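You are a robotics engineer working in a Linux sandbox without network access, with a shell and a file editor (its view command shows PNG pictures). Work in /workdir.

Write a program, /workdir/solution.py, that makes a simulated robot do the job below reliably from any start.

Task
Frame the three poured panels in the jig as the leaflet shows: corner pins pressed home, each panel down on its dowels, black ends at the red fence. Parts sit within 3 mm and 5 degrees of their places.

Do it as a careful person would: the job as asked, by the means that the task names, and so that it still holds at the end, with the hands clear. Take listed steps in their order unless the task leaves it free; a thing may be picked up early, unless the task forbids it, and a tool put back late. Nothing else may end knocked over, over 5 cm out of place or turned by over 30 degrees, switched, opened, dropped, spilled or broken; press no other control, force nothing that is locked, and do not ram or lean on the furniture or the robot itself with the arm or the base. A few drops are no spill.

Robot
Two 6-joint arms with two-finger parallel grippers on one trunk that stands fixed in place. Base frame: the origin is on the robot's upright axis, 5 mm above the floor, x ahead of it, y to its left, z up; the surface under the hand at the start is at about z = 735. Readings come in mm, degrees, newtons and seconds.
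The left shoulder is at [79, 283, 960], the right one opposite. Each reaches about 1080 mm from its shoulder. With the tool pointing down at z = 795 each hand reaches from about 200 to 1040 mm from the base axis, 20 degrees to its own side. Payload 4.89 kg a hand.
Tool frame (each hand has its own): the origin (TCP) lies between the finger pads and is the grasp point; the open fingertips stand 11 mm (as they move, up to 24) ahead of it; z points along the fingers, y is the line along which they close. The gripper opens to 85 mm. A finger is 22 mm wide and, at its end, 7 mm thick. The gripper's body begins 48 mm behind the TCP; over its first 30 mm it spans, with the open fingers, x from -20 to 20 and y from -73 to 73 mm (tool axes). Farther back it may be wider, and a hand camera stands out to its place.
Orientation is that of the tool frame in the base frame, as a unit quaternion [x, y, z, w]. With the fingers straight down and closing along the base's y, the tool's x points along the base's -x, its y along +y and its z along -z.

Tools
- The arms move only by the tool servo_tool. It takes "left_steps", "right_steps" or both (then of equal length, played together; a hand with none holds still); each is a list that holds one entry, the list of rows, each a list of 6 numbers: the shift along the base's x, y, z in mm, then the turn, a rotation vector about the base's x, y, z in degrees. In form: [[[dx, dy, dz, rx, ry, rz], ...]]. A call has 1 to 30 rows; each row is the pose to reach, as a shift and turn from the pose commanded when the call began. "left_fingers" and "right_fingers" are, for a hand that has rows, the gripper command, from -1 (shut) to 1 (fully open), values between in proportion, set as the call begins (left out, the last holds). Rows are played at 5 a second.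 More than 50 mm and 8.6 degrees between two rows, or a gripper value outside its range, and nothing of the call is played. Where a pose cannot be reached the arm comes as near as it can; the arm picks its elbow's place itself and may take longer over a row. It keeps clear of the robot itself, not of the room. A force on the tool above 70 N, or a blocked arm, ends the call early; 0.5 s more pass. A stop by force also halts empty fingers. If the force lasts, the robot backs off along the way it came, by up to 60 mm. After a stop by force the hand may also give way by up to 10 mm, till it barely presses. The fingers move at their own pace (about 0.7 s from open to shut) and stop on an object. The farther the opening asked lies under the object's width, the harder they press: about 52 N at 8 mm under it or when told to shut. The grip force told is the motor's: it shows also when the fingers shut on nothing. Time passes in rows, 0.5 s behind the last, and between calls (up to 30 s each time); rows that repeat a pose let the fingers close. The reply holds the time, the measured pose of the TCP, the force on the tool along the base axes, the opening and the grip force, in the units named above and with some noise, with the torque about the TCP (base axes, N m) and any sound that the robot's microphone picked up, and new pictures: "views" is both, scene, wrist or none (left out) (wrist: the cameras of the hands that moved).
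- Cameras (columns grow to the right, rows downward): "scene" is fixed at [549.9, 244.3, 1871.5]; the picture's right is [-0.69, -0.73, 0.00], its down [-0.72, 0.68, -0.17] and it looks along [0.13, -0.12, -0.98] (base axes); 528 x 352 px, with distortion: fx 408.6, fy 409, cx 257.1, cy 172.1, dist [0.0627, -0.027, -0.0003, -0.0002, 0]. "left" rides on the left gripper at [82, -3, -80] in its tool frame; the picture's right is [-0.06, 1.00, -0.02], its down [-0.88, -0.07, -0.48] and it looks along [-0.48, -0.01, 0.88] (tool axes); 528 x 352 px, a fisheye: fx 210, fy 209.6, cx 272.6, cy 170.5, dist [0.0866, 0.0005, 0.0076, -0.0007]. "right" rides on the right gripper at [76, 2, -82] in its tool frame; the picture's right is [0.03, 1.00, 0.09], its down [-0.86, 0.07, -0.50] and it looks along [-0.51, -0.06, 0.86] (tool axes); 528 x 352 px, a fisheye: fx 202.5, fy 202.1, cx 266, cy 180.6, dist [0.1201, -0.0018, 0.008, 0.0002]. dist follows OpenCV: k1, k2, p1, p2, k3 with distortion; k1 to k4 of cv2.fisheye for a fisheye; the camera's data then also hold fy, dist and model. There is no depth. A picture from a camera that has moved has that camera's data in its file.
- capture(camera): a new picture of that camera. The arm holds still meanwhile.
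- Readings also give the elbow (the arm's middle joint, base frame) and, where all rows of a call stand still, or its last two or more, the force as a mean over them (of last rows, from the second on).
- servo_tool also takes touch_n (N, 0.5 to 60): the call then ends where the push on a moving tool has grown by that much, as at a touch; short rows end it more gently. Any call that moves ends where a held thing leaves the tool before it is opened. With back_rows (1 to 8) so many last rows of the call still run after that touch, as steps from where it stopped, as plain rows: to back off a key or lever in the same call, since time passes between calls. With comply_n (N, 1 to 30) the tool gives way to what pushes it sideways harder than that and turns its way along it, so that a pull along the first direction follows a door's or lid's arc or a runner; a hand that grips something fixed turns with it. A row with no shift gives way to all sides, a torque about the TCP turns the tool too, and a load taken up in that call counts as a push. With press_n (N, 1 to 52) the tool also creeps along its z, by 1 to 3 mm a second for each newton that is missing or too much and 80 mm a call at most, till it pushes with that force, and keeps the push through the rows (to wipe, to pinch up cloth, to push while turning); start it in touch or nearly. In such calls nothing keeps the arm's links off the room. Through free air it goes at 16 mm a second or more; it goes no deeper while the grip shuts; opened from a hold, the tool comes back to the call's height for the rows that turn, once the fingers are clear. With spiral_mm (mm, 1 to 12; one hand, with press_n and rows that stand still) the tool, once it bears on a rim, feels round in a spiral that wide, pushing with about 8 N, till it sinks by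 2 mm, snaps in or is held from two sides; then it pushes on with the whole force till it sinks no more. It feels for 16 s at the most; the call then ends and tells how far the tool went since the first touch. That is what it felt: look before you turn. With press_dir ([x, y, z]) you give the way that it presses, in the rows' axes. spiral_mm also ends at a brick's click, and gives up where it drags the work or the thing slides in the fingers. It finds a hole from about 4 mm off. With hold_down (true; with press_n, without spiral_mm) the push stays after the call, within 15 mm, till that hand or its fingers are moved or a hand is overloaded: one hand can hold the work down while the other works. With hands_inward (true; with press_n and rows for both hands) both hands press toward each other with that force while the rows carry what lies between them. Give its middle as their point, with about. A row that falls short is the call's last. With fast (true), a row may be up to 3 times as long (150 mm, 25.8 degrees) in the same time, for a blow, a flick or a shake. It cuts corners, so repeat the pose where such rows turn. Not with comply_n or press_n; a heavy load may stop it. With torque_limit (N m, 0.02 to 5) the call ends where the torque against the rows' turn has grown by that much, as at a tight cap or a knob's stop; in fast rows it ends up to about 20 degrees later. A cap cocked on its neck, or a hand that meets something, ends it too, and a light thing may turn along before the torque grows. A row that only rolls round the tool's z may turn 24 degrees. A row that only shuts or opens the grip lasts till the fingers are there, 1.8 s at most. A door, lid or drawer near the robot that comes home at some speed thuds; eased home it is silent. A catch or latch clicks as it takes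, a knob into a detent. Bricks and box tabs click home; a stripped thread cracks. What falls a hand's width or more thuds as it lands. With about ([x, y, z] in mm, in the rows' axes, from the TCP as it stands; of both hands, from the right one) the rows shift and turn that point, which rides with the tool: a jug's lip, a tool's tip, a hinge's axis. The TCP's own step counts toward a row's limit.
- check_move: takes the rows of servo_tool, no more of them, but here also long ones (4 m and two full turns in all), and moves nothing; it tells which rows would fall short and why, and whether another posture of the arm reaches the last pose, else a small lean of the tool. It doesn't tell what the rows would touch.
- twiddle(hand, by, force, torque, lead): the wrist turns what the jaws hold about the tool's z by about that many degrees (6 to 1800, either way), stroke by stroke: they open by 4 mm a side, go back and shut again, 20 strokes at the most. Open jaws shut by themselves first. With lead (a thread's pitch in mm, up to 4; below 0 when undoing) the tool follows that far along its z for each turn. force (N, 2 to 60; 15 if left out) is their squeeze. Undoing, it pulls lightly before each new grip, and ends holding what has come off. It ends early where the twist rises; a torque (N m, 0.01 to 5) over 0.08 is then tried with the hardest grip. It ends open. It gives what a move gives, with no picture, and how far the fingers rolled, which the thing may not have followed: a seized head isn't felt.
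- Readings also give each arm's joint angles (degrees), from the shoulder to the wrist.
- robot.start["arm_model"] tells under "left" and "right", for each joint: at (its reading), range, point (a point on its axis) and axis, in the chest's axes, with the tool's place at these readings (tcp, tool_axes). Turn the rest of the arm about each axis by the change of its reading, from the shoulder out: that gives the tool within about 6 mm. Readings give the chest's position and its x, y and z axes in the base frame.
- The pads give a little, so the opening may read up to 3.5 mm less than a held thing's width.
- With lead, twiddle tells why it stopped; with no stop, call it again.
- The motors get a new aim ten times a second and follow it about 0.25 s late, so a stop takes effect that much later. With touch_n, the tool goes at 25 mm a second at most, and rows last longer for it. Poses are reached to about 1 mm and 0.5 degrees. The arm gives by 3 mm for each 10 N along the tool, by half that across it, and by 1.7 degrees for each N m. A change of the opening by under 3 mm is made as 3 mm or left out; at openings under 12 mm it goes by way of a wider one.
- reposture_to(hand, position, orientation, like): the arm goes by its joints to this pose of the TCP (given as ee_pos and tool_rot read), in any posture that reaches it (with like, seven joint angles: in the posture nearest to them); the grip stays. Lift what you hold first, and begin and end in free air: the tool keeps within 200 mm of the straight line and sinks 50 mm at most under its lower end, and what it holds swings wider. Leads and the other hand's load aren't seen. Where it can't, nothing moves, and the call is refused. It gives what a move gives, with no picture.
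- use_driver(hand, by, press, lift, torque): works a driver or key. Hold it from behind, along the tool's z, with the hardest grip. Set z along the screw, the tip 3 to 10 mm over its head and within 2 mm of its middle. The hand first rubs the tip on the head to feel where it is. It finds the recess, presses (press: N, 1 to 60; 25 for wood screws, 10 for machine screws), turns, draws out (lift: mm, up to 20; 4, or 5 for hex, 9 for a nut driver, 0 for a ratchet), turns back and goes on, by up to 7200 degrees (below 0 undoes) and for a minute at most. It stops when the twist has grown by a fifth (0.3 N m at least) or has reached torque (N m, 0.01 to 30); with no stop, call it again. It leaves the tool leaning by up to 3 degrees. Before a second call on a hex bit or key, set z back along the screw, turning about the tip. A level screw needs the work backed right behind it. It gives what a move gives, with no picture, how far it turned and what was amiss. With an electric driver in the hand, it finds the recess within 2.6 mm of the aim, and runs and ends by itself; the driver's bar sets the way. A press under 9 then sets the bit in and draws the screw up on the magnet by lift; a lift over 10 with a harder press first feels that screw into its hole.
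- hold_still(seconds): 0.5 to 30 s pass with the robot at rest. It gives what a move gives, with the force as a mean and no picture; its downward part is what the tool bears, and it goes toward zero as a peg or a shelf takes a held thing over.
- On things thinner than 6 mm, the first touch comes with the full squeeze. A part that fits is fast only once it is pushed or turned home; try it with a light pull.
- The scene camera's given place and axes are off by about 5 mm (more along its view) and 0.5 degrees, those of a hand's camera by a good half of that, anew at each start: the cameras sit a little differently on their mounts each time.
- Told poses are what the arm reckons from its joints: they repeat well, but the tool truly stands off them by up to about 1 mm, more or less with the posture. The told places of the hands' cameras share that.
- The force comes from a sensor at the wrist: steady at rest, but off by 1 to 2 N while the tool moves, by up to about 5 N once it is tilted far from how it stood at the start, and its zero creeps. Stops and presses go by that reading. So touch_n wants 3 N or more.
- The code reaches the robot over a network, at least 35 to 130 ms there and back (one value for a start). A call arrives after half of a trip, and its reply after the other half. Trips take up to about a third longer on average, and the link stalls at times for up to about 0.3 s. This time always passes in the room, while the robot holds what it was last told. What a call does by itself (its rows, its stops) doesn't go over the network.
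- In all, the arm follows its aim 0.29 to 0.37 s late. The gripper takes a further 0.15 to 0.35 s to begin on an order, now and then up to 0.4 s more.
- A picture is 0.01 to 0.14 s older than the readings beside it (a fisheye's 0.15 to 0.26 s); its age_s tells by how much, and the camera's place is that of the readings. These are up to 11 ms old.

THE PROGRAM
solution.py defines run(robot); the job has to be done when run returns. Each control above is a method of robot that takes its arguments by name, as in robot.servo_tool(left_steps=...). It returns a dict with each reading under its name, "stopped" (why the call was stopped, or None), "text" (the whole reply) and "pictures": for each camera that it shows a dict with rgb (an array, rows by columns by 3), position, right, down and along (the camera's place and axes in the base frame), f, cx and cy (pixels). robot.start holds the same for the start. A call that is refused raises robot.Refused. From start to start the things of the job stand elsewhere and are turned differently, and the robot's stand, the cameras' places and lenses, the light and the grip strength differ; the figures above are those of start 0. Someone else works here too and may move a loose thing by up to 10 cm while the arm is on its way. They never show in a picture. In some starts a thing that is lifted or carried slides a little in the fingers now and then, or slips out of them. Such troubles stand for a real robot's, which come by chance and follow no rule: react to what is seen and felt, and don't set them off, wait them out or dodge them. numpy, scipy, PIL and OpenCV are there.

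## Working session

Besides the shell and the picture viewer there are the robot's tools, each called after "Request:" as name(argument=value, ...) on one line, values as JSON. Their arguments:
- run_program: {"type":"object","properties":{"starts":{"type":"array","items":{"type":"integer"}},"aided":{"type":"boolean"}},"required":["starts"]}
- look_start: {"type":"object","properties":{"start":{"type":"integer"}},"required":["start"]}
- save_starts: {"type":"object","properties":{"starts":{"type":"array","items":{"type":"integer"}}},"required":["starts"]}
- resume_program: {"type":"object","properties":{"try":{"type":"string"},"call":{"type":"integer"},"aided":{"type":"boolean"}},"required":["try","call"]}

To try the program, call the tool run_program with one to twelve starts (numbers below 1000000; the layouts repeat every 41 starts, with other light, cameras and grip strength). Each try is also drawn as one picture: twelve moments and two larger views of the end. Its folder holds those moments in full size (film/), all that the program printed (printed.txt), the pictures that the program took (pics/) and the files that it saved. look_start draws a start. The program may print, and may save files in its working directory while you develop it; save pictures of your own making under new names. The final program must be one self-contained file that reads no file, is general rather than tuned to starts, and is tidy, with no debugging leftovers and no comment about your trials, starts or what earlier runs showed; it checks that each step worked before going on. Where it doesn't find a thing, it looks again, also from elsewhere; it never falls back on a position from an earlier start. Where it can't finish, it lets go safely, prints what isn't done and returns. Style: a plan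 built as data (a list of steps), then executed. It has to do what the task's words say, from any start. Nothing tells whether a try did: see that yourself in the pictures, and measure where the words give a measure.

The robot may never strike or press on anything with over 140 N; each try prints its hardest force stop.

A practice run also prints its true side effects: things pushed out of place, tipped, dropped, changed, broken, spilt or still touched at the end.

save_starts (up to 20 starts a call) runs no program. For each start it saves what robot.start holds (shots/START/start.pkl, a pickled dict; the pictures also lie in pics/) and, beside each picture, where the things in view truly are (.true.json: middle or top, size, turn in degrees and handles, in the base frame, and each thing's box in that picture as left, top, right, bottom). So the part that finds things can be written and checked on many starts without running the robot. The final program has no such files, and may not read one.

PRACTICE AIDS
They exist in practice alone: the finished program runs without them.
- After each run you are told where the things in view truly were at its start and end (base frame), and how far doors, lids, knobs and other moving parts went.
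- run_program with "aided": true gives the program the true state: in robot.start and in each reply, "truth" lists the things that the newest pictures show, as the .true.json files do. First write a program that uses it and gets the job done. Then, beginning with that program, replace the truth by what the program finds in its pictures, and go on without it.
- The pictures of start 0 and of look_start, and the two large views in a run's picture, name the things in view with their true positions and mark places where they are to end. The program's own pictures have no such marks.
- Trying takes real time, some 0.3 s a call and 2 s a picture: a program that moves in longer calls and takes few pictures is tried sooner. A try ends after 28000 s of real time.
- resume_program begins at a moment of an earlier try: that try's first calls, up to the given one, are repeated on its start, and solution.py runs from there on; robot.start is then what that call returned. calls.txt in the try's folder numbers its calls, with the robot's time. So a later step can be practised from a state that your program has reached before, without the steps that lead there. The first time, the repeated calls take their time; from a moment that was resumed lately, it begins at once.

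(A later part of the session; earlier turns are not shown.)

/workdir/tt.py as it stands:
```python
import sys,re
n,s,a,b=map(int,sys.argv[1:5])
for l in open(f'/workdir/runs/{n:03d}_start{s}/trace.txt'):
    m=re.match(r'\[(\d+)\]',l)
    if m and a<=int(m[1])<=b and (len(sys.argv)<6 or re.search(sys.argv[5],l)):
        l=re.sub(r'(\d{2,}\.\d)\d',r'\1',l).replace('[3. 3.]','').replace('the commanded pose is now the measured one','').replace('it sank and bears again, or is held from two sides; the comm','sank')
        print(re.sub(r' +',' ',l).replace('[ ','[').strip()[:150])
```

Request:
run_program(starts=[4922,4924,4925,4926,4928,4929,4931,4932,4933,4935,4936,4938], aided=true)

```text
start 4922: the program ran to its end; ended at 665 s after 412 calls; force stops 0; side effects: none; picture: runs/028_start4922/film.png
truly, at the start (base frame, mm): framing jig middle [491.0, 464.0, 756.0], turned -95.0 degrees; long frame bar middle [503.0, 739.0, 761.0], turned 177.0 degrees; short frame bar middle [585.0, 893.0, 756.0], turned 173.0 degrees; long frame bar middle [491.0, 659.0, 761.0], turned 178.0 degrees; short frame bar middle [529.0, 814.0, 761.0], turned 170.0 degrees; teal poured panel middle [443.0, 90.0, 761.0], turned -89.0 degrees; pink poured panel middle [476.0, 169.0, 761.0], turned -111.0 degrees; purple poured panel middle [484.0, 236.0, 761.0], turned -108.0 degrees; corner pin middle [298.0, 230.0, 754.0], turned 173.0 degrees; corner pin middle [334.0, 216.0, 767.0], turned 95.0 degrees; corner pin middle [290.0, 127.0, 759.0], turned 113.0 degrees; corner pin middle [323.0, 22.0, 753.0], turned -49.0 degrees; panel board middle [447.0, 173.0, 759.0], turned -97.0 degrees; frame bar board middle [503.0, 752.0, 750.0], turned -93.0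 degrees; yellow towel middle [765.0, 74.0, 771.0], its own corners [[670.0, 120.0, 768.0], [724.0, 13.0, 748.0], [865.0, 82.0, 748.0], [710.0, 144.0, 748.0]], 19% lying open; hour marker middle [622.0, 966.0, 763.0], turned 85.0 degrees
truly, at the end (base frame, mm): framing jig middle [491.0, 463.0, 756.0], turned -95.0 degrees; long frame bar middle [566.0, 457.0, 767.0], turned 85.0 degrees; short frame bar middle [482.0, 342.0, 767.0], turned 175.0 degrees; long frame bar middle [417.0, 470.0, 767.0], turned -95.0 degrees; short frame bar middle [501.0, 585.0, 767.0], turned 175.0 degrees; teal poured panel middle [497.0, 532.0, 774.0], turned -95.0 degrees; pink poured panel middle [491.0, 464.0, 774.0], turned -94.0 degrees; purple poured panel middle [486.0, 396.0, 774.0], turned -95.0 degrees; corner pin middle [590.0, 577.0, 772.0], turned -129.0 degrees; corner pin middle [412.0, 592.0, 772.0], turned -134.0 degrees; corner pin middle [393.0, 350.0, 772.0], turned -90.0 degrees; corner pin middle [571.0, 335.0, 772.0], turned -121.0 degrees; framing leaflet middle [767.0, 406.0, 871.0], turned -106.0 degrees; frame bar board middle [503.0, 752.0, 750.0], turned -93.0 degrees; panel board middle [448.0, 173.0, 759.0], turned -97.0 degrees
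Done: the frame is pinned and the three panels are seated.

start 4924: the program ran to its end; ended at 757 s after 436 calls; force stops 0; side effects: none; picture: runs/028_start4924/film.png
truly, at the start (base frame, mm): framing jig middle [746.0, 32.0, 746.0], turned -149.0 degrees; long frame bar middle [926.0, 258.0, 752.0], turned 112.0 degrees; short frame bar middle [1046.0, 315.0, 752.0], turned 120.0 degrees; long frame bar middle [852.0, 221.0, 752.0], turned 117.0 degrees; short frame bar middle [985.0, 315.0, 752.0], turned 119.0 degrees; teal poured panel middle [608.0, -166.0, 752.0], turned 51.0 degrees; purple poured panel middle [528.0, -210.0, 752.0], turned -119.0 degrees; pink poured panel middle [482.0, -303.0, 752.0], turned 55.0 degrees; corner pin middle [520.0, -35.0, 744.0], turned -23.0 degrees; corner pin middle [492.0, 17.0, 744.0], turned 84.0 degrees; corner pin middle [433.0, -196.0, 750.0], turned 58.0 degrees; corner pin middle [366.0, -239.0, 750.0], turned -88.0 degrees; panel board middle [521.0, -216.0, 750.0], turned -127.0 degrees; frame bar board middle [940.0, 278.0, 741.0], turned -150.0 degrees; yellow towel middle [718.0, -433.0, 762.0], its own corners [[672.0, -338.0, 760.0], [648.0, -455.0, 739.0], [802.0, -488.0, 739.0], [718.0, -343.0, 739.0]], 19% lying open
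truly, at the end (base frame, mm): framing jig middle [740.0, 24.0, 746.0], turned -147.0 degrees; long frame bar middle [779.0, -37.0, 758.0], turned 33.0 degrees; short frame bar middle [640.0, -41.0, 758.0], turned 123.0 degrees; long frame bar middle [700.0, 85.0, 758.0], turned -147.0 degrees; short frame bar middle [839.0, 89.0, 758.0], turned -57.0 degrees; teal poured panel middle [795.0, 60.0, 765.0], turned -147.0 degrees; purple poured panel middle [740.0, 24.0, 765.0], turned -147.0 degrees; pink poured panel middle [684.0, -13.0, 765.0], turned -146.0 degrees; corner pin middle [791.0, 162.0, 763.0], turned -176.0 degrees; corner pin middle [887.0, 16.0, 763.0], turned 148.0 degrees; corner pin middle [592.0, 32.0, 763.0], turned 164.0 degrees; corner pin middle [688.0, -114.0, 763.0], turned -114.0 degrees; framing leaflet middle [953.0, -195.0, 878.0], turned -136.0 degrees; frame bar board middle [940.0, 278.0, 741.0], turned -150.0 degrees; panel board middle [518.0, -216.0, 750.0], turned -128.0 degrees
Setback (seat the right panel): stopped in row 14 (left hand): the held thing left the tool; the commanded pose is now the measured one
Done: the frame is pinned and the three panels are seated.

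start 4925: the program ran to its end; ended at 783 s after 465 calls; force stops 0; side effects: none; picture: runs/028_start4925/film.png
truly, at the start (base frame, mm): framing jig middle [385.0, 469.0, 754.0], turned -86.0 degrees; long frame bar middle [374.0, 768.0, 759.0], turned -170.0 degrees; short frame bar middle [364.0, 890.0, 759.0], turned -168.0 degrees; long frame bar middle [385.0, 681.0, 759.0], turned -167.0 degrees; short frame bar middle [359.0, 835.0, 759.0], turned -175.0 degrees; pink poured panel middle [458.0, 169.0, 760.0], turned -77.0 degrees; purple poured panel middle [560.0, 77.0, 760.0], turned 140.0 degrees; teal poured panel middle [459.0, 256.0, 760.0], turned -90.0 degrees; corner pin middle [335.0, 249.0, 757.0], turned 22.0 degrees; corner pin middle [277.0, 174.0, 757.0], turned -130.0 degrees; corner pin middle [362.0, 121.0, 757.0], turned -5.0 degrees; corner pin middle [372.0, -7.0, 750.0], turned -84.0 degrees; panel board middle [436.0, 158.0, 757.0], turned -82.0 degrees; yellow towel middle [747.0, 133.0, 769.0], its own corners [[646.0, 162.0, 766.0], [716.0, 66.0, 745.0], [844.0, 157.0, 745.0], [680.0, 193.0, 745.0]], 19% lying open; frame bar board middle [373.0, 782.0, 747.0], turned -80.0 degrees; hour marker middle [461.0, 993.0, 761.0], turned 95.0 degrees
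truly, at the end (base frame, mm): framing jig middle [387.0, 470.0, 754.0], turned -86.0 degrees; long frame bar middle [466.0, 476.0, 766.0], turned 94.0 degrees; short frame bar middle [397.0, 343.0, 766.0], turned -176.0 degrees; long frame bar middle [309.0, 464.0, 766.0], turned -86.0 degrees; short frame bar middle [378.0, 597.0, 766.0], turned -176.0 degrees; pink poured panel middle [383.0, 542.0, 773.0], turned -86.0 degrees; purple poured panel middle [387.0, 470.0, 773.0], turned -85.0 degrees; teal poured panel middle [393.0, 398.0, 773.0], turned -86.0 degrees; corner pin middle [284.0, 590.0, 771.0], turned -37.0 degrees; corner pin middle [471.0, 604.0, 771.0], turned -45.0 degrees; corner pin middle [304.0, 335.0, 771.0], turned -82.0 degrees; corner pin middle [491.0, 349.0, 771.0], turned -89.0 degrees; framing leaflet middle [750.0, 506.0, 868.0], turned -102.0 degrees; panel board middle [436.0, 158.0, 757.0], turned -82.0 degrees; frame bar board middle [373.0, 782.0, 747.0], turned -80.0 degrees
Setback (seat the long bar at the fence): the long bar is not down in its seat
Done: the frame is pinned and the three panels are seated.

start 4926: the program ran to its end; ended at 697 s after 418 calls; force stops 1, the hardest at 75 N; side effects: none; picture: runs/028_start4926/film.png
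truly, at the start (base frame, mm): framing jig middle [428.0, 496.0, 749.0], turned -83.0 degrees; long frame bar middle [410.0, 779.0, 755.0], turned -173.0 degrees; short frame bar middle [321.0, 935.0, 749.0], turned -175.0 degrees; long frame bar middle [378.0, 685.0, 755.0], turned -166.0 degrees; short frame bar middle [370.0, 852.0, 755.0], turned -163.0 degrees; purple poured panel middle [476.0, 101.0, 754.0], turned 82.0 degrees; teal poured panel middle [476.0, 182.0, 754.0], turned -104.0 degrees; pink poured panel middle [512.0, 249.0, 754.0], turned -101.0 degrees; corner pin middle [318.0, 268.0, 747.0], turned 168.0 degrees; corner pin middle [339.0, 234.0, 757.0], turned 133.0 degrees; corner pin middle [381.0, 192.0, 752.0], turned 66.0 degrees; corner pin middle [383.0, 113.0, 752.0], turned 18.0 degrees; frame bar board middle [387.0, 786.0, 743.0], turned -84.0 degrees; panel board middle [462.0, 183.0, 752.0], turned -100.0 degrees; quarter marker middle [490.0, 1062.0, 756.0], turned 93.0 degrees; quarter marker middle [531.0, 1064.0, 756.0], turned 93.0 degrees
truly, at the end (base frame, mm): framing jig middle [428.0, 496.0, 749.0], turned -83.0 degrees; long frame bar middle [498.0, 505.0, 760.0], turned 97.0 degrees; short frame bar middle [442.0, 383.0, 760.0], turned -173.0 degrees; long frame bar middle [358.0, 488.0, 760.0], turned -83.0 degrees; short frame bar middle [414.0, 610.0, 760.0], turned -173.0 degrees; purple poured panel middle [420.0, 561.0, 767.0], turned -83.0 degrees; teal poured panel middle [427.0, 496.0, 767.0], turned -83.0 degrees; pink poured panel middle [436.0, 432.0, 767.0], turned -83.0 degrees; corner pin middle [330.0, 600.0, 765.0], turned -38.0 degrees; corner pin middle [498.0, 620.0, 765.0], turned -130.0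 degrees; corner pin middle [358.0, 372.0, 765.0], turned 163.0 degrees; corner pin middle [525.0, 393.0, 765.0], turned -89.0 degrees; framing leaflet middle [755.0, 526.0, 877.0], turned -83.0 degrees; frame bar board middle [387.0, 786.0, 743.0], turned -84.0 degrees; panel board middle [462.0, 183.0, 752.0], turned -100.0 degrees
Setback (seat the near right pin): stopped in row 11 (left hand): the held thing left the tool; the commanded pose is now the measured one
Done: the frame is pinned and the three panels are seated.

start 4928: the program ran to its end; ended at 685 s after 437 calls; force stops 0; side effects: none; picture: runs/028_start4928/film.png
truly, at the start (base frame, mm): framing jig middle [622.0, 493.0, 753.0], turned -96.0 degrees; long frame bar middle [601.0, 787.0, 759.0], turned 171.0 degrees; short frame bar middle [657.0, 905.0, 759.0], turned 171.0 degrees; long frame bar middle [617.0, 701.0, 759.0], turned -16.0 degrees; short frame bar middle [655.0, 855.0, 759.0], turned 177.0 degrees; teal poured panel middle [584.0, 259.0, 759.0], turned -77.0 degrees; pink poured panel middle [600.0, 190.0, 759.0], turned 103.0 degrees; purple poured panel middle [644.0, 103.0, 759.0], turned 88.0 degrees; corner pin middle [442.0, 273.0, 756.0], turned 48.0 degrees; corner pin middle [474.0, 194.0, 756.0], turned 4.0 degrees; corner pin middle [455.0, 152.0, 780.0], turned 25.0 degrees; corner pin middle [398.0, 71.0, 751.0], turned 174.0 degrees; panel board middle [569.0, 173.0, 756.0], turned -80.0 degrees
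truly, at the end (base frame, mm): framing jig middle [622.0, 493.0, 753.0], turned -96.0 degrees; long frame bar middle [695.0, 485.0, 765.0], turned 84.0 degrees; short frame bar middle [609.0, 375.0, 765.0], turned 174.0 degrees; long frame bar middle [550.0, 501.0, 765.0], turned -96.0 degrees; short frame bar middle [636.0, 612.0, 765.0], turned 174.0 degrees; teal poured panel middle [630.0, 560.0, 771.0], turned -96.0 degrees; pink poured panel middle [623.0, 493.0, 771.0], turned -96.0 degrees; purple poured panel middle [615.0, 426.0, 771.0], turned -96.0 degrees; corner pin middle [549.0, 621.0, 769.0], turned -93.0 degrees; corner pin middle [723.0, 602.0, 769.0], turned -123.0 degrees; corner pin middle [522.0, 384.0, 769.0], turned 49.0 degrees; corner pin middle [696.0, 365.0, 769.0], turned -141.0 degrees; framing leaflet middle [907.0, 468.0, 870.0], turned -105.0 degrees; frame bar board middle [619.0, 802.0, 747.0], turned -101.0 degrees; panel board middle [569.0, 173.0, 756.0], turned -80.0 degrees
Setback (seat the far long bar): stopped in row 7 (left hand): the held thing left the tool; the commanded pose is now the measured one
Setback (seat the right panel): stopped in row 5 (left hand): the held thing left the tool; the commanded pose is now the measured one
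Done: the frame is pinned and the three panels are seated.

start 4929: the program ran to its end; ended at 1130 s after 580 calls; force stops 0; side effects: none; picture: runs/028_start4929/film.png
truly, at the start (base frame, mm): framing jig middle [601.0, 474.0, 750.0], turned -96.0 degrees; long frame bar middle [586.0, 772.0, 756.0], turned 171.0 degrees; short frame bar middle [611.0, 894.0, 756.0], turned -179.0 degrees; long frame bar middle [536.0, 685.0, 756.0], turned 176.0 degrees; short frame bar middle [602.0, 839.0, 756.0], turned 174.0 degrees; teal poured panel middle [592.0, 256.0, 756.0], turned -96.0 degrees; pink poured panel middle [578.0, 13.0, 756.0], turned 125.0 degrees; purple poured panel middle [553.0, 142.0, 756.0], turned -91.0 degrees; corner pin middle [442.0, 283.0, 753.0], turned 143.0 degrees; corner pin middle [476.0, 221.0, 753.0], turned -74.0 degrees; corner pin middle [435.0, 159.0, 753.0], turned 58.0 degrees; corner pin middle [418.0, 46.0, 753.0], turned 117.0 degrees; panel board middle [541.0, 160.0, 753.0], turned -96.0 degrees; yellow towel middle [860.0, 73.0, 764.0], its own corners [[766.0, 121.0, 762.0], [816.0, 14.0, 741.0], [960.0, 78.0, 741.0], [806.0, 145.0, 741.0]], 19% lying open; frame bar board middle [599.0, 793.0, 743.0], turned -95.0 degrees
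truly, at the end (base frame, mm): framing jig middle [604.0, 474.0, 750.0], turned -98.0 degrees; long frame bar middle [685.0, 462.0, 762.0], turned 82.0 degrees; short frame bar middle [586.0, 343.0, 762.0], turned 172.0 degrees; long frame bar middle [524.0, 486.0, 762.0], turned -98.0 degrees; short frame bar middle [623.0, 604.0, 762.0], turned 172.0 degrees; teal poured panel middle [589.0, 254.0, 756.0], turned -95.0 degrees; pink poured panel middle [578.0, 11.0, 756.0], turned 126.0 degrees; purple poured panel middle [552.0, 140.0, 756.0], turned -91.0 degrees; corner pin middle [485.0, 247.0, 753.0], turned 54.0 degrees; corner pin middle [527.0, 618.0, 768.0], turned -77.0 degrees; corner pin middle [719.0, 590.0, 768.0], turned -71.0 degrees; corner pin middle [598.0, 456.0, 760.0], turned 150.0 degrees; framing leaflet middle [928.0, 413.0, 869.0], turned -113.0 degrees; frame bar board middle [599.0, 793.0, 743.0], turned -95.0 degrees; panel board middle [539.0, 157.0, 753.0], turned -95.0 degrees
Setback (seat the near left pin): the pin is not square between the fingers
Setback (seat the near right pin): the pin does not go into its seat
Setback (seat the near right pin): the pin does not go into its seat
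Setback (seat the near right pin): the pin does not go into its seat
Setback (seat the near right pin): the pin does not go into its seat
Setback (seat the near right pin): the pin does not go into its seat
Setback (seat the near right pin): the pin does not go into its seat
Setback (seat the near right pin): the pin does not go into its seat
Setback (seat the near right pin): the pin does not go into its seat
Not done: seat the near right pin; seat the far right pin; seat the left panel; seat the middle panel; seat the right panel; check the panels; withdraw the hand

start 4931: the program ran to its end; ended at 746 s after 439 calls; force stops 0; side effects: none; picture: runs/028_start4931/film.png
truly, at the start (base frame, mm): framing jig middle [722.0, 65.0, 750.0], turned -130.0 degrees; long frame bar middle [892.0, 338.0, 756.0], turned 138.0 degrees; short frame bar middle [992.0, 417.0, 756.0], turned 135.0 degrees; long frame bar middle [846.0, 267.0, 756.0], turned 147.0 degrees; short frame bar middle [960.0, 358.0, 756.0], turned 136.0 degrees; teal poured panel middle [492.0, -253.0, 756.0], turned -162.0 degrees; pink poured panel middle [510.0, -144.0, 756.0], turned -132.0 degrees; purple poured panel middle [550.0, -88.0, 756.0], turned 47.0 degrees; corner pin middle [537.0, 28.0, 748.0], turned -136.0 degrees; corner pin middle [460.0, -63.0, 753.0], turned -40.0 degrees; corner pin middle [370.0, -26.0, 747.0], turned 123.0 degrees; corner pin middle [305.0, -155.0, 748.0], turned -129.0 degrees; yellow towel middle [678.0, -386.0, 766.0], its own corners [[633.0, -290.0, 763.0], [608.0, -406.0, 742.0], [761.0, -442.0, 742.0], [679.0, -296.0, 742.0]], 19% lying open; panel board middle [489.0, -124.0, 753.0], turned -133.0 degrees;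 framing leaflet middle [938.0, -173.0, 866.0], turned -148.0 degrees; frame bar board middle [901.0, 347.0, 745.0], turned -132.0 degrees
truly, at the end (base frame, mm): framing jig middle [722.0, 67.0, 750.0], turned -130.0 degrees; long frame bar middle [779.0, 20.0, 761.0], turned 50.0 degrees; short frame bar middle [647.0, -24.0, 761.0], turned -40.0 degrees; long frame bar middle [667.0, 114.0, 761.0], turned -130.0 degrees; short frame bar middle [799.0, 158.0, 761.0], turned -40.0 degrees; teal poured panel middle [766.0, 118.0, 768.0], turned -130.0 degrees; pink poured panel middle [723.0, 67.0, 768.0], turned -130.0 degrees; purple poured panel middle [680.0, 16.0, 768.0], turned -130.0 degrees; corner pin middle [732.0, 214.0, 766.0], turned 17.0 degrees; corner pin middle [866.0, 102.0, 766.0], turned 151.0 degrees; corner pin middle [714.0, -80.0, 766.0], turned -111.0 degrees; corner pin middle [580.0, 32.0, 766.0], turned -146.0 degrees; framing leaflet middle [938.0, -173.0, 866.0], turned -148.0 degrees; frame bar board middle [901.0, 347.0, 745.0], turned -132.0 degrees; teal t-shirt middle [1156.0, 169.0, 773.0], its own corners (two of the hem, then the upper outer ends) [[1096.0, 220.0, 743.0], [1154.0, 177.0, 743.0], [1124.0, 64.0, 742.0], [1169.0, 262.0, 742.0]], the middle of its top edge [1201.0, 95.0, 746.0], 20% lying open; panel board middle [489.0, -124.0, 753.0], turned -133.0 degrees
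Setback (seat the near right pin): the pin is not square between the fingers
Done: the frame is pinned and the three panels are seated.

start 4932: the program ran to its end; ended at 787 s after 450 calls; force stops 0; side effects: none; picture: runs/028_start4932/film.png
truly, at the start (base frame, mm): framing jig middle [721.0, 31.0, 743.0], turned -122.0 degrees; long frame bar middle [933.0, 260.0, 749.0], turned -45.0 degrees; short frame bar middle [1028.0, 373.0, 749.0], turned -69.0 degrees; long frame bar middle [880.0, 219.0, 749.0], turned 133.0 degrees; short frame bar middle [985.0, 334.0, 749.0], turned 121.0 degrees; teal poured panel middle [603.0, -155.0, 749.0], turned -120.0 degrees; pink poured panel middle [566.0, -229.0, 749.0], turned -136.0 degrees; purple poured panel middle [526.0, -310.0, 749.0], turned 53.0 degrees; corner pin middle [478.0, 18.0, 741.0], turned -170.0 degrees; corner pin middle [500.0, -126.0, 747.0], turned 80.0 degrees; corner pin middle [403.0, -120.0, 741.0], turned -30.0 degrees; corner pin middle [372.0, -175.0, 742.0], turned -166.0 degrees; yellow towel middle [703.0, -439.0, 759.0], its own corners [[657.0, -345.0, 757.0], [633.0, -461.0, 736.0], [786.0, -494.0, 736.0], [703.0, -349.0, 736.0]], 19% lying open; panel board middle [536.0, -208.0, 747.0], turned -131.0 degrees; framing leaflet middle [938.0, -180.0, 857.0], turned -134.0 degrees
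truly, at the end (base frame, mm): framing jig middle [717.0, 21.0, 743.0], turned -122.0 degrees; long frame bar middle [778.0, -17.0, 755.0], turned 58.0 degrees; short frame bar middle [654.0, -79.0, 755.0], turned 148.0 degrees; long frame bar middle [656.0, 59.0, 755.0], turned -122.0 degrees; short frame bar middle [779.0, 120.0, 755.0], turned 148.0 degrees; teal poured panel middle [752.0, 78.0, 761.0], turned -122.0 degrees; pink poured panel middle [716.0, 21.0, 761.0], turned -122.0 degrees; purple poured panel middle [681.0, -35.0, 761.0], turned -122.0 degrees; corner pin middle [706.0, 166.0, 759.0], turned -140.0 degrees; corner pin middle [852.0, 74.0, 759.0], turned 122.0 degrees; corner pin middle [581.0, -33.0, 759.0], turned -176.0 degrees; corner pin middle [727.0, -124.0, 759.0], turned 36.0 degrees; framing leaflet middle [938.0, -180.0, 857.0], turned -134.0 degrees; frame bar board middle [942.0, 270.0, 738.0], turned -133.0 degrees; panel board middle [536.0, -208.0, 747.0], turned -131.0 degrees
Done: the frame is pinned and the three panels are seated.

start 4933: the program ran to its end; ended at 728 s after 422 calls; force stops 0; side effects: none; picture: runs/028_start4933/film.png
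truly, at the start (base frame, mm): framing jig middle [540.0, 412.0, 752.0], turned -99.0 degrees; long frame bar middle [550.0, 723.0, 758.0], turned 179.0 degrees; short frame bar middle [531.0, 824.0, 758.0], turned -177.0 degrees; long frame bar middle [560.0, 632.0, 758.0], turned -169.0 degrees; short frame bar middle [566.0, 784.0, 758.0], turned 180.0 degrees; teal poured panel middle [532.0, -5.0, 758.0], turned 80.0 degrees; pink poured panel middle [623.0, 69.0, 758.0], turned 79.0 degrees; purple poured panel middle [592.0, 184.0, 758.0], turned -108.0 degrees; corner pin middle [478.0, 185.0, 761.0], turned -85.0 degrees; corner pin middle [400.0, 150.0, 749.0], turned 63.0 degrees; corner pin middle [416.0, 121.0, 755.0], turned -77.0 degrees; corner pin middle [402.0, -19.0, 755.0], turned -52.0 degrees; panel board middle [566.0, 87.0, 755.0], turned -100.0 degrees; frame bar board middle [543.0, 726.0, 746.0], turned -87.0 degrees; yellow towel middle [843.0, 30.0, 767.0], its own corners [[747.0, 72.0, 764.0], [804.0, -32.0, 743.0], [943.0, 42.0, 743.0], [785.0, 98.0, 743.0]], 19% lying open
truly, at the end (base frame, mm): framing jig middle [539.0, 415.0, 752.0], turned -99.0 degrees; long frame bar middle [618.0, 403.0, 764.0], turned 81.0 degrees; short frame bar middle [519.0, 287.0, 764.0], turned 171.0 degrees; long frame bar middle [461.0, 428.0, 764.0], turned -99.0 degrees; short frame bar middle [559.0, 543.0, 764.0], turned -9.0 degrees; teal poured panel middle [551.0, 488.0, 772.0], turned -99.0 degrees; pink poured panel middle [540.0, 415.0, 772.0], turned -99.0 degrees; purple poured panel middle [528.0, 343.0, 772.0], turned -99.0 degrees; corner pin middle [466.0, 558.0, 770.0], turned -75.0 degrees; corner pin middle [654.0, 529.0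, 770.0], turned -112.0 degrees; corner pin middle [425.0, 302.0, 770.0], turned -93.0 degrees; corner pin middle [614.0, 272.0, 770.0], turned -117.0 degrees; framing leaflet middle [881.0, 360.0, 882.0], turned -95.0 degrees; frame bar board middle [543.0, 727.0, 746.0], turned -87.0 degrees; panel board middle [566.0, 87.0, 755.0], turned -100.0 degrees
Done: the frame is pinned and the three panels are seated.

start 4935: the program ran to its end; ended at 878 s after 535 calls; force stops 1, the hardest at 103 N; side effects: none; picture: runs/028_start4935/film.png
truly, at the start (base frame, mm): framing jig middle [536.0, 369.0, 749.0], turned -96.0 degrees; long frame bar middle [546.0, 659.0, 755.0], turned 176.0 degrees; short frame bar middle [574.0, 814.0, 755.0], turned -177.0 degrees; long frame bar middle [565.0, 575.0, 755.0], turned -174.0 degrees; short frame bar middle [564.0, 751.0, 755.0], turned -5.0 degrees; pink poured panel middle [489.0, 52.0, 755.0], turned 80.0 degrees; purple poured panel middle [505.0, -20.0, 755.0], turned -100.0 degrees; teal poured panel middle [519.0, 127.0, 755.0], turned 67.0 degrees; corner pin middle [401.0, 129.0, 752.0], turned -158.0 degrees; corner pin middle [390.0, 73.0, 752.0], turned -106.0 degrees; corner pin middle [323.0, 12.0, 752.0], turned -98.0 degrees; corner pin middle [403.0, -12.0, 752.0], turned 78.0 degrees; panel board middle [483.0, 67.0, 752.0], turned -100.0 degrees; frame bar board middle [555.0, 677.0, 743.0], turned -95.0 degrees; yellow towel middle [799.0, -28.0, 764.0], its own corners [[706.0, 20.0, 761.0], [756.0, -87.0, 740.0], [899.0, -23.0, 740.0], [746.0, 44.0, 740.0]], 19% lying open; framing leaflet middle [806.0, 292.0, 865.0], turned -90.0 degrees
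truly, at the end (base frame, mm): framing jig middle [537.0, 365.0, 749.0], turned -95.0 degrees; long frame bar middle [614.0, 358.0, 761.0], turned 85.0 degrees; short frame bar middle [526.0, 240.0, 761.0], turned 175.0 degrees; long frame bar middle [461.0, 372.0, 761.0], turned -95.0 degrees; short frame bar middle [549.0, 490.0, 761.0], turned -5.0 degrees; pink poured panel middle [544.0, 436.0, 768.0], turned -95.0 degrees; purple poured panel middle [538.0, 365.0, 768.0], turned -95.0 degrees; teal poured panel middle [531.0, 294.0, 768.0], turned -95.0 degrees; corner pin middle [458.0, 499.0, 766.0], turned -83.0 degrees; corner pin middle [641.0, 482.0, 766.0], turned -100.0 degrees; corner pin middle [618.0, 232.0, 766.0], turned -91.0 degrees; corner pin middle [434.0, 249.0, 766.0], turned -122.0 degrees; framing leaflet middle [806.0, 292.0, 865.0], turned -90.0 degrees; frame bar board middle [555.0, 677.0, 743.0], turned -95.0 degrees; panel board middle [483.0, 67.0, 752.0], turned -100.0 degrees
Setback (seat the far long bar): stopped in row 5 (left hand): the held thing left the tool; the commanded pose is now the measured one
Setback (seat the far long bar): stopped in row 18 (left hand): the held thing left the tool; the commanded pose is now the measured one
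Setback (seat the middle panel): stopped in row 5 (left hand): the held thing left the tool; the commanded pose is now the measured one
Done: the frame is pinned and the three panels are seated.

start 4936: the program ran to its end; ended at 749 s after 427 calls; force stops 0; side effects: none; picture: runs/028_start4936/film.png
truly, at the start (base frame, mm): framing jig middle [427.0, 519.0, 748.0], turned -100.0 degrees; long frame bar middle [405.0, 822.0, 754.0], turned 175.0 degrees; short frame bar middle [398.0, 942.0, 754.0], turned -175.0 degrees; long frame bar middle [422.0, 747.0, 754.0], turned 179.0 degrees; short frame bar middle [379.0, 904.0, 754.0], turned -176.0 degrees; pink poured panel middle [448.0, 185.0, 754.0], turned -73.0 degrees; purple poured panel middle [430.0, 274.0, 754.0], turned -88.0 degrees; teal poured panel middle [500.0, 89.0, 754.0], turned 80.0 degrees; corner pin middle [308.0, 245.0, 752.0], turned -118.0 degrees; corner pin middle [335.0, 205.0, 752.0], turned 16.0 degrees; corner pin middle [321.0, 157.0, 752.0], turned -74.0 degrees; corner pin middle [277.0, 68.0, 752.0], turned -32.0 degrees; panel board middle [405.0, 192.0, 752.0], turned -88.0 degrees; framing leaflet middle [740.0, 508.0, 874.0], turned -80.0 degrees; frame bar board middle [391.0, 837.0, 742.0], turned -84.0 degrees; yellow towel middle [737.0, 165.0, 764.0], its own corners [[637.0, 198.0, 761.0], [703.0, 100.0, 741.0], [835.0, 186.0, 741.0], [673.0, 228.0, 741.0]], 19% lying open
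truly, at the end (base frame, mm): framing jig middle [424.0, 517.0, 748.0], turned -100.0 degrees; long frame bar middle [496.0, 505.0, 760.0], turned 80.0 degrees; short frame bar middle [404.0, 400.0, 760.0], turned 170.0 degrees; long frame bar middle [352.0, 530.0, 760.0], turned -100.0 degrees; short frame bar middle [444.0, 634.0, 760.0], turned -10.0 degrees; pink poured panel middle [436.0, 583.0, 766.0], turned -100.0 degrees; purple poured panel middle [423.0, 517.0, 766.0], turned -100.0 degrees; teal poured panel middle [412.0, 452.0, 766.0], turned -100.0 degrees; corner pin middle [359.0, 649.0, 765.0], turned -29.0 degrees; corner pin middle [530.0, 619.0, 765.0], turned -107.0 degrees; corner pin middle [318.0, 415.0, 765.0], turned -11.0 degrees; corner pin middle [490.0, 385.0, 765.0], turned -65.0 degrees; framing leaflet middle [740.0, 508.0, 874.0], turned -80.0 degrees; frame bar board middle [391.0, 837.0, 742.0], turned -84.0 degrees; panel board middle [402.0, 192.0, 752.0], turned -87.0 degrees
Done: the frame is pinned and the three panels are seated.

start 4938: the program ran to its end; ended at 1582 s after 1082 calls; force stops 1, the hardest at 70 N; side effects: none; picture: runs/028_start4938/film.png
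truly, at the start (base frame, mm): framing jig middle [455.0, 452.0, 746.0], turned -85.0 degrees; long frame bar middle [426.0, 764.0, 751.0], turned 163.0 degrees; short frame bar middle [480.0, 884.0, 751.0], turned 175.0 degrees; long frame bar middle [413.0, 673.0, 751.0], turned -8.0 degrees; short frame bar middle [463.0, 817.0, 751.0], turned -15.0 degrees; purple poured panel middle [486.0, 155.0, 751.0], turned -89.0 degrees; pink poured panel middle [529.0, 225.0, 751.0], turned 90.0 degrees; teal poured panel middle [513.0, 33.0, 751.0], turned -155.0 degrees; corner pin middle [439.0, 268.0, 749.0], turned -75.0 degrees; corner pin middle [295.0, 227.0, 742.0], turned -89.0 degrees; corner pin middle [359.0, 140.0, 749.0], turned -178.0 degrees; corner pin middle [358.0, 92.0, 749.0], turned -5.0 degrees; panel board middle [455.0, 150.0, 749.0], turned -97.0 degrees; yellow towel middle [749.0, 94.0, 761.0], its own corners [[651.0, 133.0, 759.0], [712.0, 31.0, 738.0], [848.0, 109.0, 738.0], [688.0, 161.0, 738.0]], 19% lying open; frame bar board middle [438.0, 773.0, 740.0], turned -95.0 degrees; quarter marker middle [557.0, 1024.0, 752.0], turned 89.0 degrees
truly, at the end (base frame, mm): framing jig middle [446.0, 454.0, 746.0], turned -90.0 degrees; long frame bar middle [517.0, 454.0, 757.0], turned 90.0 degrees; short frame bar middle [447.0, 338.0, 757.0], turned -180.0 degrees; long frame bar middle [375.0, 454.0, 757.0], turned -90.0 degrees; short frame bar middle [446.0, 570.0, 757.0], turned 0.0 degrees; purple poured panel middle [446.0, 520.0, 763.0], turned -90.0 degrees; pink poured panel middle [446.0, 454.0, 763.0], turned -90.0 degrees; teal poured panel middle [446.0, 388.0, 763.0], turned -90.0 degrees; corner pin middle [361.0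, 570.0, 761.0], turned -34.0 degrees; corner pin middle [531.0, 570.0, 761.0], turned 49.0 degrees; corner pin middle [532.0, 338.0, 761.0], turned -79.0 degrees; corner pin middle [361.0, 338.0, 761.0], turned -87.0 degrees; framing leaflet middle [782.0, 432.0, 877.0], turned -96.0 degrees; panel board middle [452.0, 151.0, 749.0], turned -97.0 degrees; frame bar board middle [438.0, 773.0, 740.0], turned -95.0 degrees
Setback (seat the far right pin): no pin was found
Setback (seat the far right pin): no pin was found
Setback (seat the far right pin): no pin was found
Setback (seat the far right pin): no pin was found
Setback (seat the far right pin): no pin was found
Done: the frame is pinned and the three panels are seated.
```

```bash
cd /workdir && python ok.py 28; grep -n "STEP seat the near right pin" runs/028_start4929/trace.txt | head -3; python tt.py 28 4929 255 345 | grep -v "^\[[0-9]*\] _" | head -70
```

```text
4922 OK  11 worst 2.1 t 665 calls 412 teal pink purple  
4924 OK  11 worst 1.2 t 757 calls 436 teal purple pink  
4925 OK  11 worst 1.9 t 783 calls 465 pink purple teal  
4926 OK  11 worst 1.2 t 697 calls 418 purple teal pink  
4928 OK  11 worst 1.7 t 685 calls 437 teal pink purple  
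4929 BAD 7 worst 147.0 t 1130 calls 580 [('corner pin', [19.0, -3.0, 20.0], 90)] Not done: seat the near right pin; seat the far right pin; s
4931 OK  11 worst 1.6 t 745 calls 439 teal pink purple  
4932 OK  11 worst 1.3 t 787 calls 450 teal pink purple  
4933 OK  11 worst 1.3 t 728 calls 422 teal pink purple  
4935 OK  11 worst 2.1 t 878 calls 535 pink purple teal  
4936 OK  11 worst 1.5 t 749 calls 427 pink purple teal  
4938 OK  11 worst 1.0 t 1581 calls 1082 purple pink teal  
125:[257] STEP seat the near right pin
153:[311] STEP seat the near right pin
176:[349] STEP seat the near right pin
[255] pin proud 5.972
[256] pin pressed 0.472
[257] STEP seat the near right pin
[263] examined pin [426.4 36.7 752.0 130. -12. 0. ] 0.751
[263] board [538.4 156.4 740.0 -94.9 -0. 0. ] 0.783 [0.78]
[263] pick pin [1. 0. 18.6 0. 0. 180. ] 100 False
[266] touched -0.957
[268] gripped 13.7 13.71
[279] examined pin [602.3 466.0 757.9 -110. -4. 0. ] 0.702
[279] settled [601.9 465.8 759.5 -111.0 -0.97 0.01] [0.87, 0.59]
[279] pick pin [-16.7 0. 17.4 0.01 -55.0 179.9] 0 True
[282] touched -2.084
[284] gripped 13.7 13.71
[287] jig [-0.36 5.38 1.35 0.24 -0. -0. ] 0.572 0.676
[287] in hand [0.76 -0.92 0.73 -3.69 -0.74 0.02] [0.59] 0.382
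[287] hole [-4.8 -0.6 0. ] 0.01
[289] lowered 18.55 [-11. -1.36 -14.8 0.03 -0.02 0.16]
[290] press 10 {} [496.9 339.2 811.4] 10.8 snaps 0
[292] press 10 {'spiral_mm': 3} [499.7 340. 811.5] 9.0 snaps 0
[292] spiralled 18.45
[292] pressed 18.45
[297] jig [0.41 -0.05 1.57 -0.02 0. 0. ] 0.586 0.658
[297] in hand [0.35 -0.04 0.01 0.24 0.14 0. ] [0.7] 0.786
[297] hole [0.01 -1.38 0. ] 0.093
[299] lowered 18.39 [-10.0 -1.13 -15.3 -0.36 0.01 0.28]
[300] press 10 {} [496.7 337.9 811.6] 11.4 snaps 0
[302] press 10 {'spiral_mm': 3} [499.2 339.8 811.5] 8.3 snaps 0
[302] spiralled 18.09
[302] pressed 18.09
[304] SETBACK the pin does not go into its seat
[311] STEP seat the near right pin
[317] examined pin [602.8 465.0 756.6 -115. -4. 0. ] 0.709
[317] settled [602.0 465.1 759.3 -112.9 -0.37 -0.01] [0.84, 0.48]
[317] pick pin [-16.9 -0. 17.2 -0.01 -55.6 -179.9] 0 True
[320] touched -1.801
[322] gripped 13.7 13.71
[325] jig [-0.47 -0.15 1.19 -0.01 -0. -0. ] 0.6 0.644
[325] in hand [0.56 -0.69 0.41 -2.61 -0.24 0.01] [0.5] 0.5
[325] hole [-1.83 -1.01 0. ] 0.182
[327] lowered 19.08 [-10.7 0.01 -15.8 0.24 -0. 0.16]
[328] press 10 {} [496.4 338.4 812.1] 8.5 snaps 0
[330] press 10 {'spiral_mm': 3} [499.8 337.9 811.9] 8.8 snaps 0
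[330] spiralled 18.68
[330] pressed 18.68
[335] jig [0.01 -0.53 1.3 -0.02 0. 0. ] 0.603 0.659
[335] in hand [0.64 -0.51 0.56 -1.81 -0. 0. ] [0.73] 0.533
[335] hole [-1.4 -2.11 -0. ] 0.176
[337] lowered 18.2 [-9.72 -0.9 -15.4 -0. -0.11 -0.04]
[338] press 10 {} [496. 338.4 811.9] 10.0 snaps 0
[340] press 10 {'spiral_mm': 3} [498.9 339.3 812.1] 5.9 snaps 0
[340] spiralled 18.2
[340] pressed 18.2
[342] SETBACK the pin does not go into its seat
```

```bash
cd /workdir && cat cc.py tj.py tb.py pp.py st.py | cut -c1-260
```

```text
import pickle,sys,numpy as np
np.set_printoptions(precision=1,suppress=True,linewidth=200)
n,s,a,b=map(int,sys.argv[1:5]);st,log=pickle.load(open(f'/workdir/runs/{n:03d}_start{s}/log.pkl','rb'))
for i in range(a,b+1):
    nm,kw,o=log[i-1];rows=kw.get('left_steps',[[]])[0]
    print(i,nm[:5],len(rows),np.array(rows[-1]) if rows else '',{k:(round(v,2) if isinstance(v,float) else v) for k,v in kw.items() if k not in('left_steps','camera','press_dir')},o.get('clock'),o.get('left_ee_pos'),'F',o.get('left_force'),'M',o.get('left_wris
"""truth of things matching a name, in the jig's frame, over a range of calls (printed when changed)"""
import pickle,sys,re,numpy as np
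n,s,a,b=map(int,sys.argv[1:5]);st,log=pickle.load(open(f'/workdir/runs/{n:03d}_start{s}/log.pkl','rb'));J=None;last=None
for i,(nm,kw,o) in enumerate(log,1):
    T=o.get('truth') or []
    J=next((t for t in T if 'jig' in t['name']),J)
    if a<=i<=b and J:
        out=[]
        for t in T:
            if re.search(sys.argv[5],t['name']):
                d=np.subtract(t['centre'],J['centre']);z=complex(*d[:2])*np.exp(-1j*np.radians(J['yaw']))
                if abs(z)<(int(sys.argv[6]) if len(sys.argv)>6 else 190): out.append(f"{t['name'][:5]}({z.real:.0f},{z.imag:.0f},{t['centre'][2]-J['foot_top_z'][0]:.0f} y{(t['yaw']-J['yaw']+180)%360-180:.0f} t{t['tilt']})")
        if out!=last: print(i,*out)
        last=out
"""truth in base frame when changed"""
import pickle,sys,re,numpy as np
n,s,a,b=map(int,sys.argv[1:5]);st,log=pickle.load(open(f'/workdir/runs/{n:03d}_start{s}/log.pkl','rb'));last=None
for i,(nm,kw,o) in enumerate(log,1):
    out=[f"{t['name'][:9]}{[round(c) for c in t['centre']]} y{t.get('yaw'):.0f} t{t.get('tilt')}" for t in o.get('truth') or [] if re.search(sys.argv[5],t['name'])]
    if a<=i<=b and out and out!=last: print(i,*out)
    last=out or last
from dev import *
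n,s=map(int,sys.argv[1:3]);V=views(n,s);ims=[]
for k in map(int,sys.argv[3:]):
    k=max(j for j in V if j<=k);im=V[k].raw[10:300,90:440].copy();cv2.putText(im,str(k),(3,15),0,0.5,(0,255,255));ims.append(im)
while len(ims)>4 and len(ims)%4: ims.append(ims[0]*0)
cv2.imwrite('o.png',np.vstack([np.hstack(ims[i:i+4]) for i in range(0,len(ims),4)]))
import pickle,sys,glob
for d in sorted(glob.glob(f'/workdir/runs/{int(sys.argv[1]):03d}_start*')):
    st,log=pickle.load(open(d+'/log.pkl','rb'))
    for i,(nm,kw,o) in enumerate(log,1):
        t=o.get('stopped') or ''
        if 'limit' in t or 'blocked' in t: print(d.split('start')[1],i,{k:v for k,v in kw.items() if 'steps' not in k and k!='press_dir'},o.get('heard'),t[:85],*([o['right_ee_pos'],o['right_joint angles'],o['left_ee_pos']] if 'blocked' in t else []))
```

```bash
cd /workdir && python pp.py 28 4929 287 297 325 335; python tj.py 28 4929 100 345 'short|long' | cut -c1-200 | tail -12; python tb.py 28 4929 100 345 'jig'; python st.py 28; python tt.py 28 4929 100 260 ' jig |calib'
```

```text
203 long (-0,81,22 y-180 t0) short(130,-1,22 y-90 t0) long (-1,-81,23 y0 t0) short(-132,-0,23 y-90 t0)
204 long (-0,81,22 y-180 t0) short(130,-1,22 y-90 t0) long (-1,-81,22 y0 t0) short(-132,-0,22 y-90 t0)
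210 long (-0,81,22 y-180 t0) short(130,-1,22 y-90 t0) long (-2,-81,22 y0 t0) short(-132,-0,22 y-90 t0)
245 long (-0,81,22 y-180 t0) short(130,-1,22 y-90 t0) long (-2,-81,22 y0 t0) short(-132,1,22 y-90 t0)
246 long (1,81,22 y-180 t0) short(131,-1,22 y-90 t0) long (-1,-81,22 y0 t0) short(-131,-0,22 y-90 t0)
247 long (1,80,22 y-180 t0) short(131,-1,22 y-91 t0) long (-1,-81,22 y0 t0) short(-131,-0,22 y-90 t0)
256 long (1,81,22 y-180 t0) short(131,-1,22 y-91 t0) long (-1,-81,22 y0 t0) short(-131,-0,22 y-90 t0)
292 long (1,81,22 y-180 t0) short(131,-1,22 y-90 t0) long (-1,-81,22 y0 t0) short(-132,1,22 y-90 t0)
301 long (1,81,22 y-180 t0) short(131,0,22 y-90 t0) long (-1,-81,22 y0 t0) short(-132,1,22 y-90 t0)
303 long (1,81,22 y-180 t0) short(132,0,22 y-90 t0) long (-1,-81,22 y0 t0) short(-132,1,22 y-90 t0)
327 long (1,81,22 y-180 t0) short(131,0,22 y-90 t0) long (-1,-81,22 y0 t0) short(-132,1,22 y-90 t0)
330 long (1,81,22 y-180 t0) short(131,-1,22 y-90 t0) long (-1,-81,22 y0 t0) short(-132,1,22 y-90 t0)
246 framing j[603, 473, 750] y-98 t0
4926 58 {'press_n': 10, 'spiral_mm': 3} None stopped in row 4 (left hand): the force on the tool passed its limit at 75 N (the rea
4935 252 {'touch_n': 54} snap stopped in row 15 (left hand): the force on the tool passed its limit at 103 N (the r
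4938 56 {'press_n': 10} None stopped in row 4 (left hand): the force on the tool passed its limit at 70 N (the rea
[105] jig [-1.57 -1.13 0.36 -0.01 0. 0. ] 0.811 0.661
[119] jig [0.97 0.82 0.15 0.12 0. 0. ] 0.642 0.632
[132] jig [0.31 -1.79 0.51 -0.09 0. 0. ] 0.785 0.777
[146] jig [0.42 1.79 1.28 0.01 0. 0. ] 0.563 0.457
[197] jig [-2.28 -0.21 1.11 0.54 0. 0. ] 0.703 0.721
[241] jig [1.06 1.18 0.23 0.17 0. 0. ] 0.653 0.773
```

View /workdir/o.png

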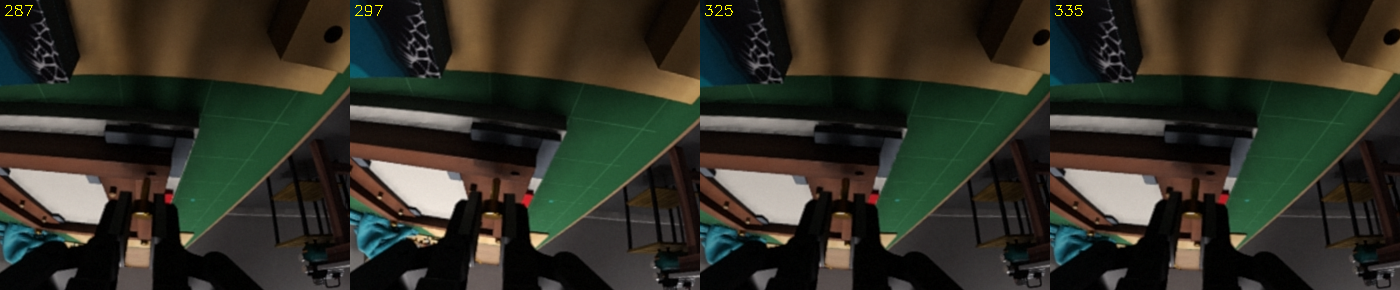

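```bash
cd /workdir && python cc.py 28 4935 250 253 | cut -c1-420; python cc.py 28 4926 55 59 | cut -c1-420; python cc.py 28 4938 54 57 | cut -c1-420; python tt.py 28 4926 50 66 | cut -c1-130;  python tt.py 28 4938 50 62 | cut -c1-130; for n in 19 20 21 22 23 24 25; do python st.py $n; done 2>/dev/null | cut -c1-170
```

```text
250 servo 19 [ -7.3  16.9  -2.  -38.2  12.5 -81.4] {'left_fingers': -1.0} 427.9 [457.3, 498.9, 819.5] F [0.2, -0.3, -0.5] M [0.05, 0.04, 0.0] 0.0   
251 servo 11 [ -0.   -0.  -21.1  -0.    0.   -0. ] {'touch_n': 3.5} 429.6 [457.4, 498.8, 812.3] F [0.1, -0.3, 0.4] M [0.03, 0.0, 0.02] 0.0  stopped in row 6 (left hand): the force on the tool changed by as much 
252 servo 29 [ -0.   -0.  -51.1  -0.    0.   -0. ] {'touch_n': 54} 433.1 [458.0, 500.8, 801.7] F [-0.4, 0.6, 4.9] M [-0.11, 0.04, 0.01] 0.0 snap stopped in row 15 (left hand): the force on the tool passed its limit  
253 servo 2 [ 0.8  1.9 15.   0.2  0.1  0. ] {} 434.2 [458.6, 502.5, 816.3] F [0.6, -0.5, -0.6] M [0.09, 0.1, 0.0] 0.0   
55 servo 10 [ -0.2  -0.1 -14.7   0.   -0.1   0. ] {'touch_n': 3.5} 110.2 [347.5, 456.3, 790.3] F [0.4, 0.4, 0.9] M [0.17, 0.1, 0.0] 20.4  stopped in row 8 (left hand): the force on the tool changed by as much 
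56 servo 4 [0. 0. 0. 0. 0. 0.] {'press_n': 10} 111.7 [347.8, 456.6, 788.1] F [-0.1, 0.9, 5.3] M [0.91, 0.01, -0.1] 20.4   
57 servo 1 [ 0.   0.   2.5  0.   0.  -0. ] {} 112.7 [347.6, 456.7, 788.4] F [0.0, 0.6, 1.3] M [0.23, 0.0, -0.02] 20.4   
58 servo 4 [0. 0. 0. 0. 0. 0.] {'press_n': 10, 'spiral_mm': 3} 119.9 [348.2, 456.7, 784.4] F [0.1, 0.7, -0.2] M [-0.11, 0.03, 0.0] 20.4  stopped in row 4 (left hand): the force on the tool passed its limit a 
59 servo 1 [0. 0. 0. 0. 0. 0.] {} 120.8 [348.2, 456.9, 784.4] F [-0.4, 0.7, -0.3] M [-0.09, -0.01, 0.01] 20.4   
54 servo 1 [-0.1 -0.  -2.1 -0.   0.  -0. ] {} 106.5 [367.6, 474.1, 793.9] F [0.2, 0.5, -1.9] M [-0.02, 0.02, 0.01] 20.5   
55 servo 10 [ -0.    0.  -14.9  -0.1  -0.   -0.1] {'touch_n': 3.5} 109.3 [367.8, 474.0, 782.6] F [-1.1, -2.7, 4.2] M [0.51, 0.08, 0.09] 20.5  stopped in row 10 (left hand): the force on the tool changed by as muc 
56 servo 4 [0. 0. 0. 0. 0. 0.] {'press_n': 10} 110.6 [367.4, 473.6, 782.3] F [-1.0, 0.2, -2.3] M [0.03, -0.03, 0.0] 20.5  stopped in row 4 (left hand): the force on the tool passed its limit a 
57 servo 1 [ 0.  0.  0. -0. -0.  0.] {} 111.6 [367.6, 473.7, 782.8] F [-0.3, 0.7, -1.9] M [-0.06, -0.04, 0.0] 20.5   
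[50] gripped 20.4 20.45
[53] jig [-0.43 -0.07 0.78 -0.07 0. -0. ] 0.842 0.812
[53] in hand [-0.5 -0.27 -0.32 0. 0.11 -0. ] [0.58] 0.684
[55] lowered 4.275 [0.5 -0.13 -4.25 -0.02 -0.78 -0.2 ]
[56] press 10 {} [347.8 456.6 788.1] 5.3 snaps 0
[58] press 10 {'spiral_mm': 3} [348.2 456.7 784.4] -0.2 snaps 0
[58] spiralled -1.625
[58] pressed -1.625
[50] gripped 20.5 20.54
[53] jig [0.07 -0.07 0.35 0.05 -0. -0. ] 0.892 0.906
[53] in hand [0.09 -0.06 0.09 0.01 0. 0.02] [0.66] 0.682
[55] lowered 0.495 [-0.08 0.19 -0.52 -0.07 -0.1 0.03]
[56] press 10 {} [367.4 473.6 782.3] -2.3 snaps 0
[56] pressed 0.195
208 198 {'press_n': 52} snap stopped in row 3 (left hand): the force on the tool passed its limit at 90 N (the rea
208 243 {'press_n': 52} snap stopped in row 3 (left hand): the force on the tool passed its limit at 88 N (the rea
208 287 {'press_n': 40} snap stopped in row 3 (left hand): the force on the tool passed its limit at 70 N (the rea
720 358 {'right_fingers': -0.05882352941176472} None stopped in row 9 (right hand): the arm was blocked; the commanded pose is now the mea [737.7, -641.1, 828.5] [-27.8, 
1006 443 {'touch_n': 54} snap stopped in row 18 (left hand): the force on the tool passed its limit at 83 N (the re
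1024 327 {'touch_n': 54} snap stopped in row 11 (left hand): the force on the tool passed its limit at 70 N (the re
1006 310 {'touch_n': 54} snap stopped in row 18 (right hand): the force on the tool passed its limit at 84 N (the r
1006 409 {'touch_n': 54} snap stopped in row 19 (left hand): the force on the tool passed its limit at 80 N (the re
2010 346 {'touch_n': 54} snap stopped in row 17 (left hand): the force on the tool passed its limit at 73 N (the re
```

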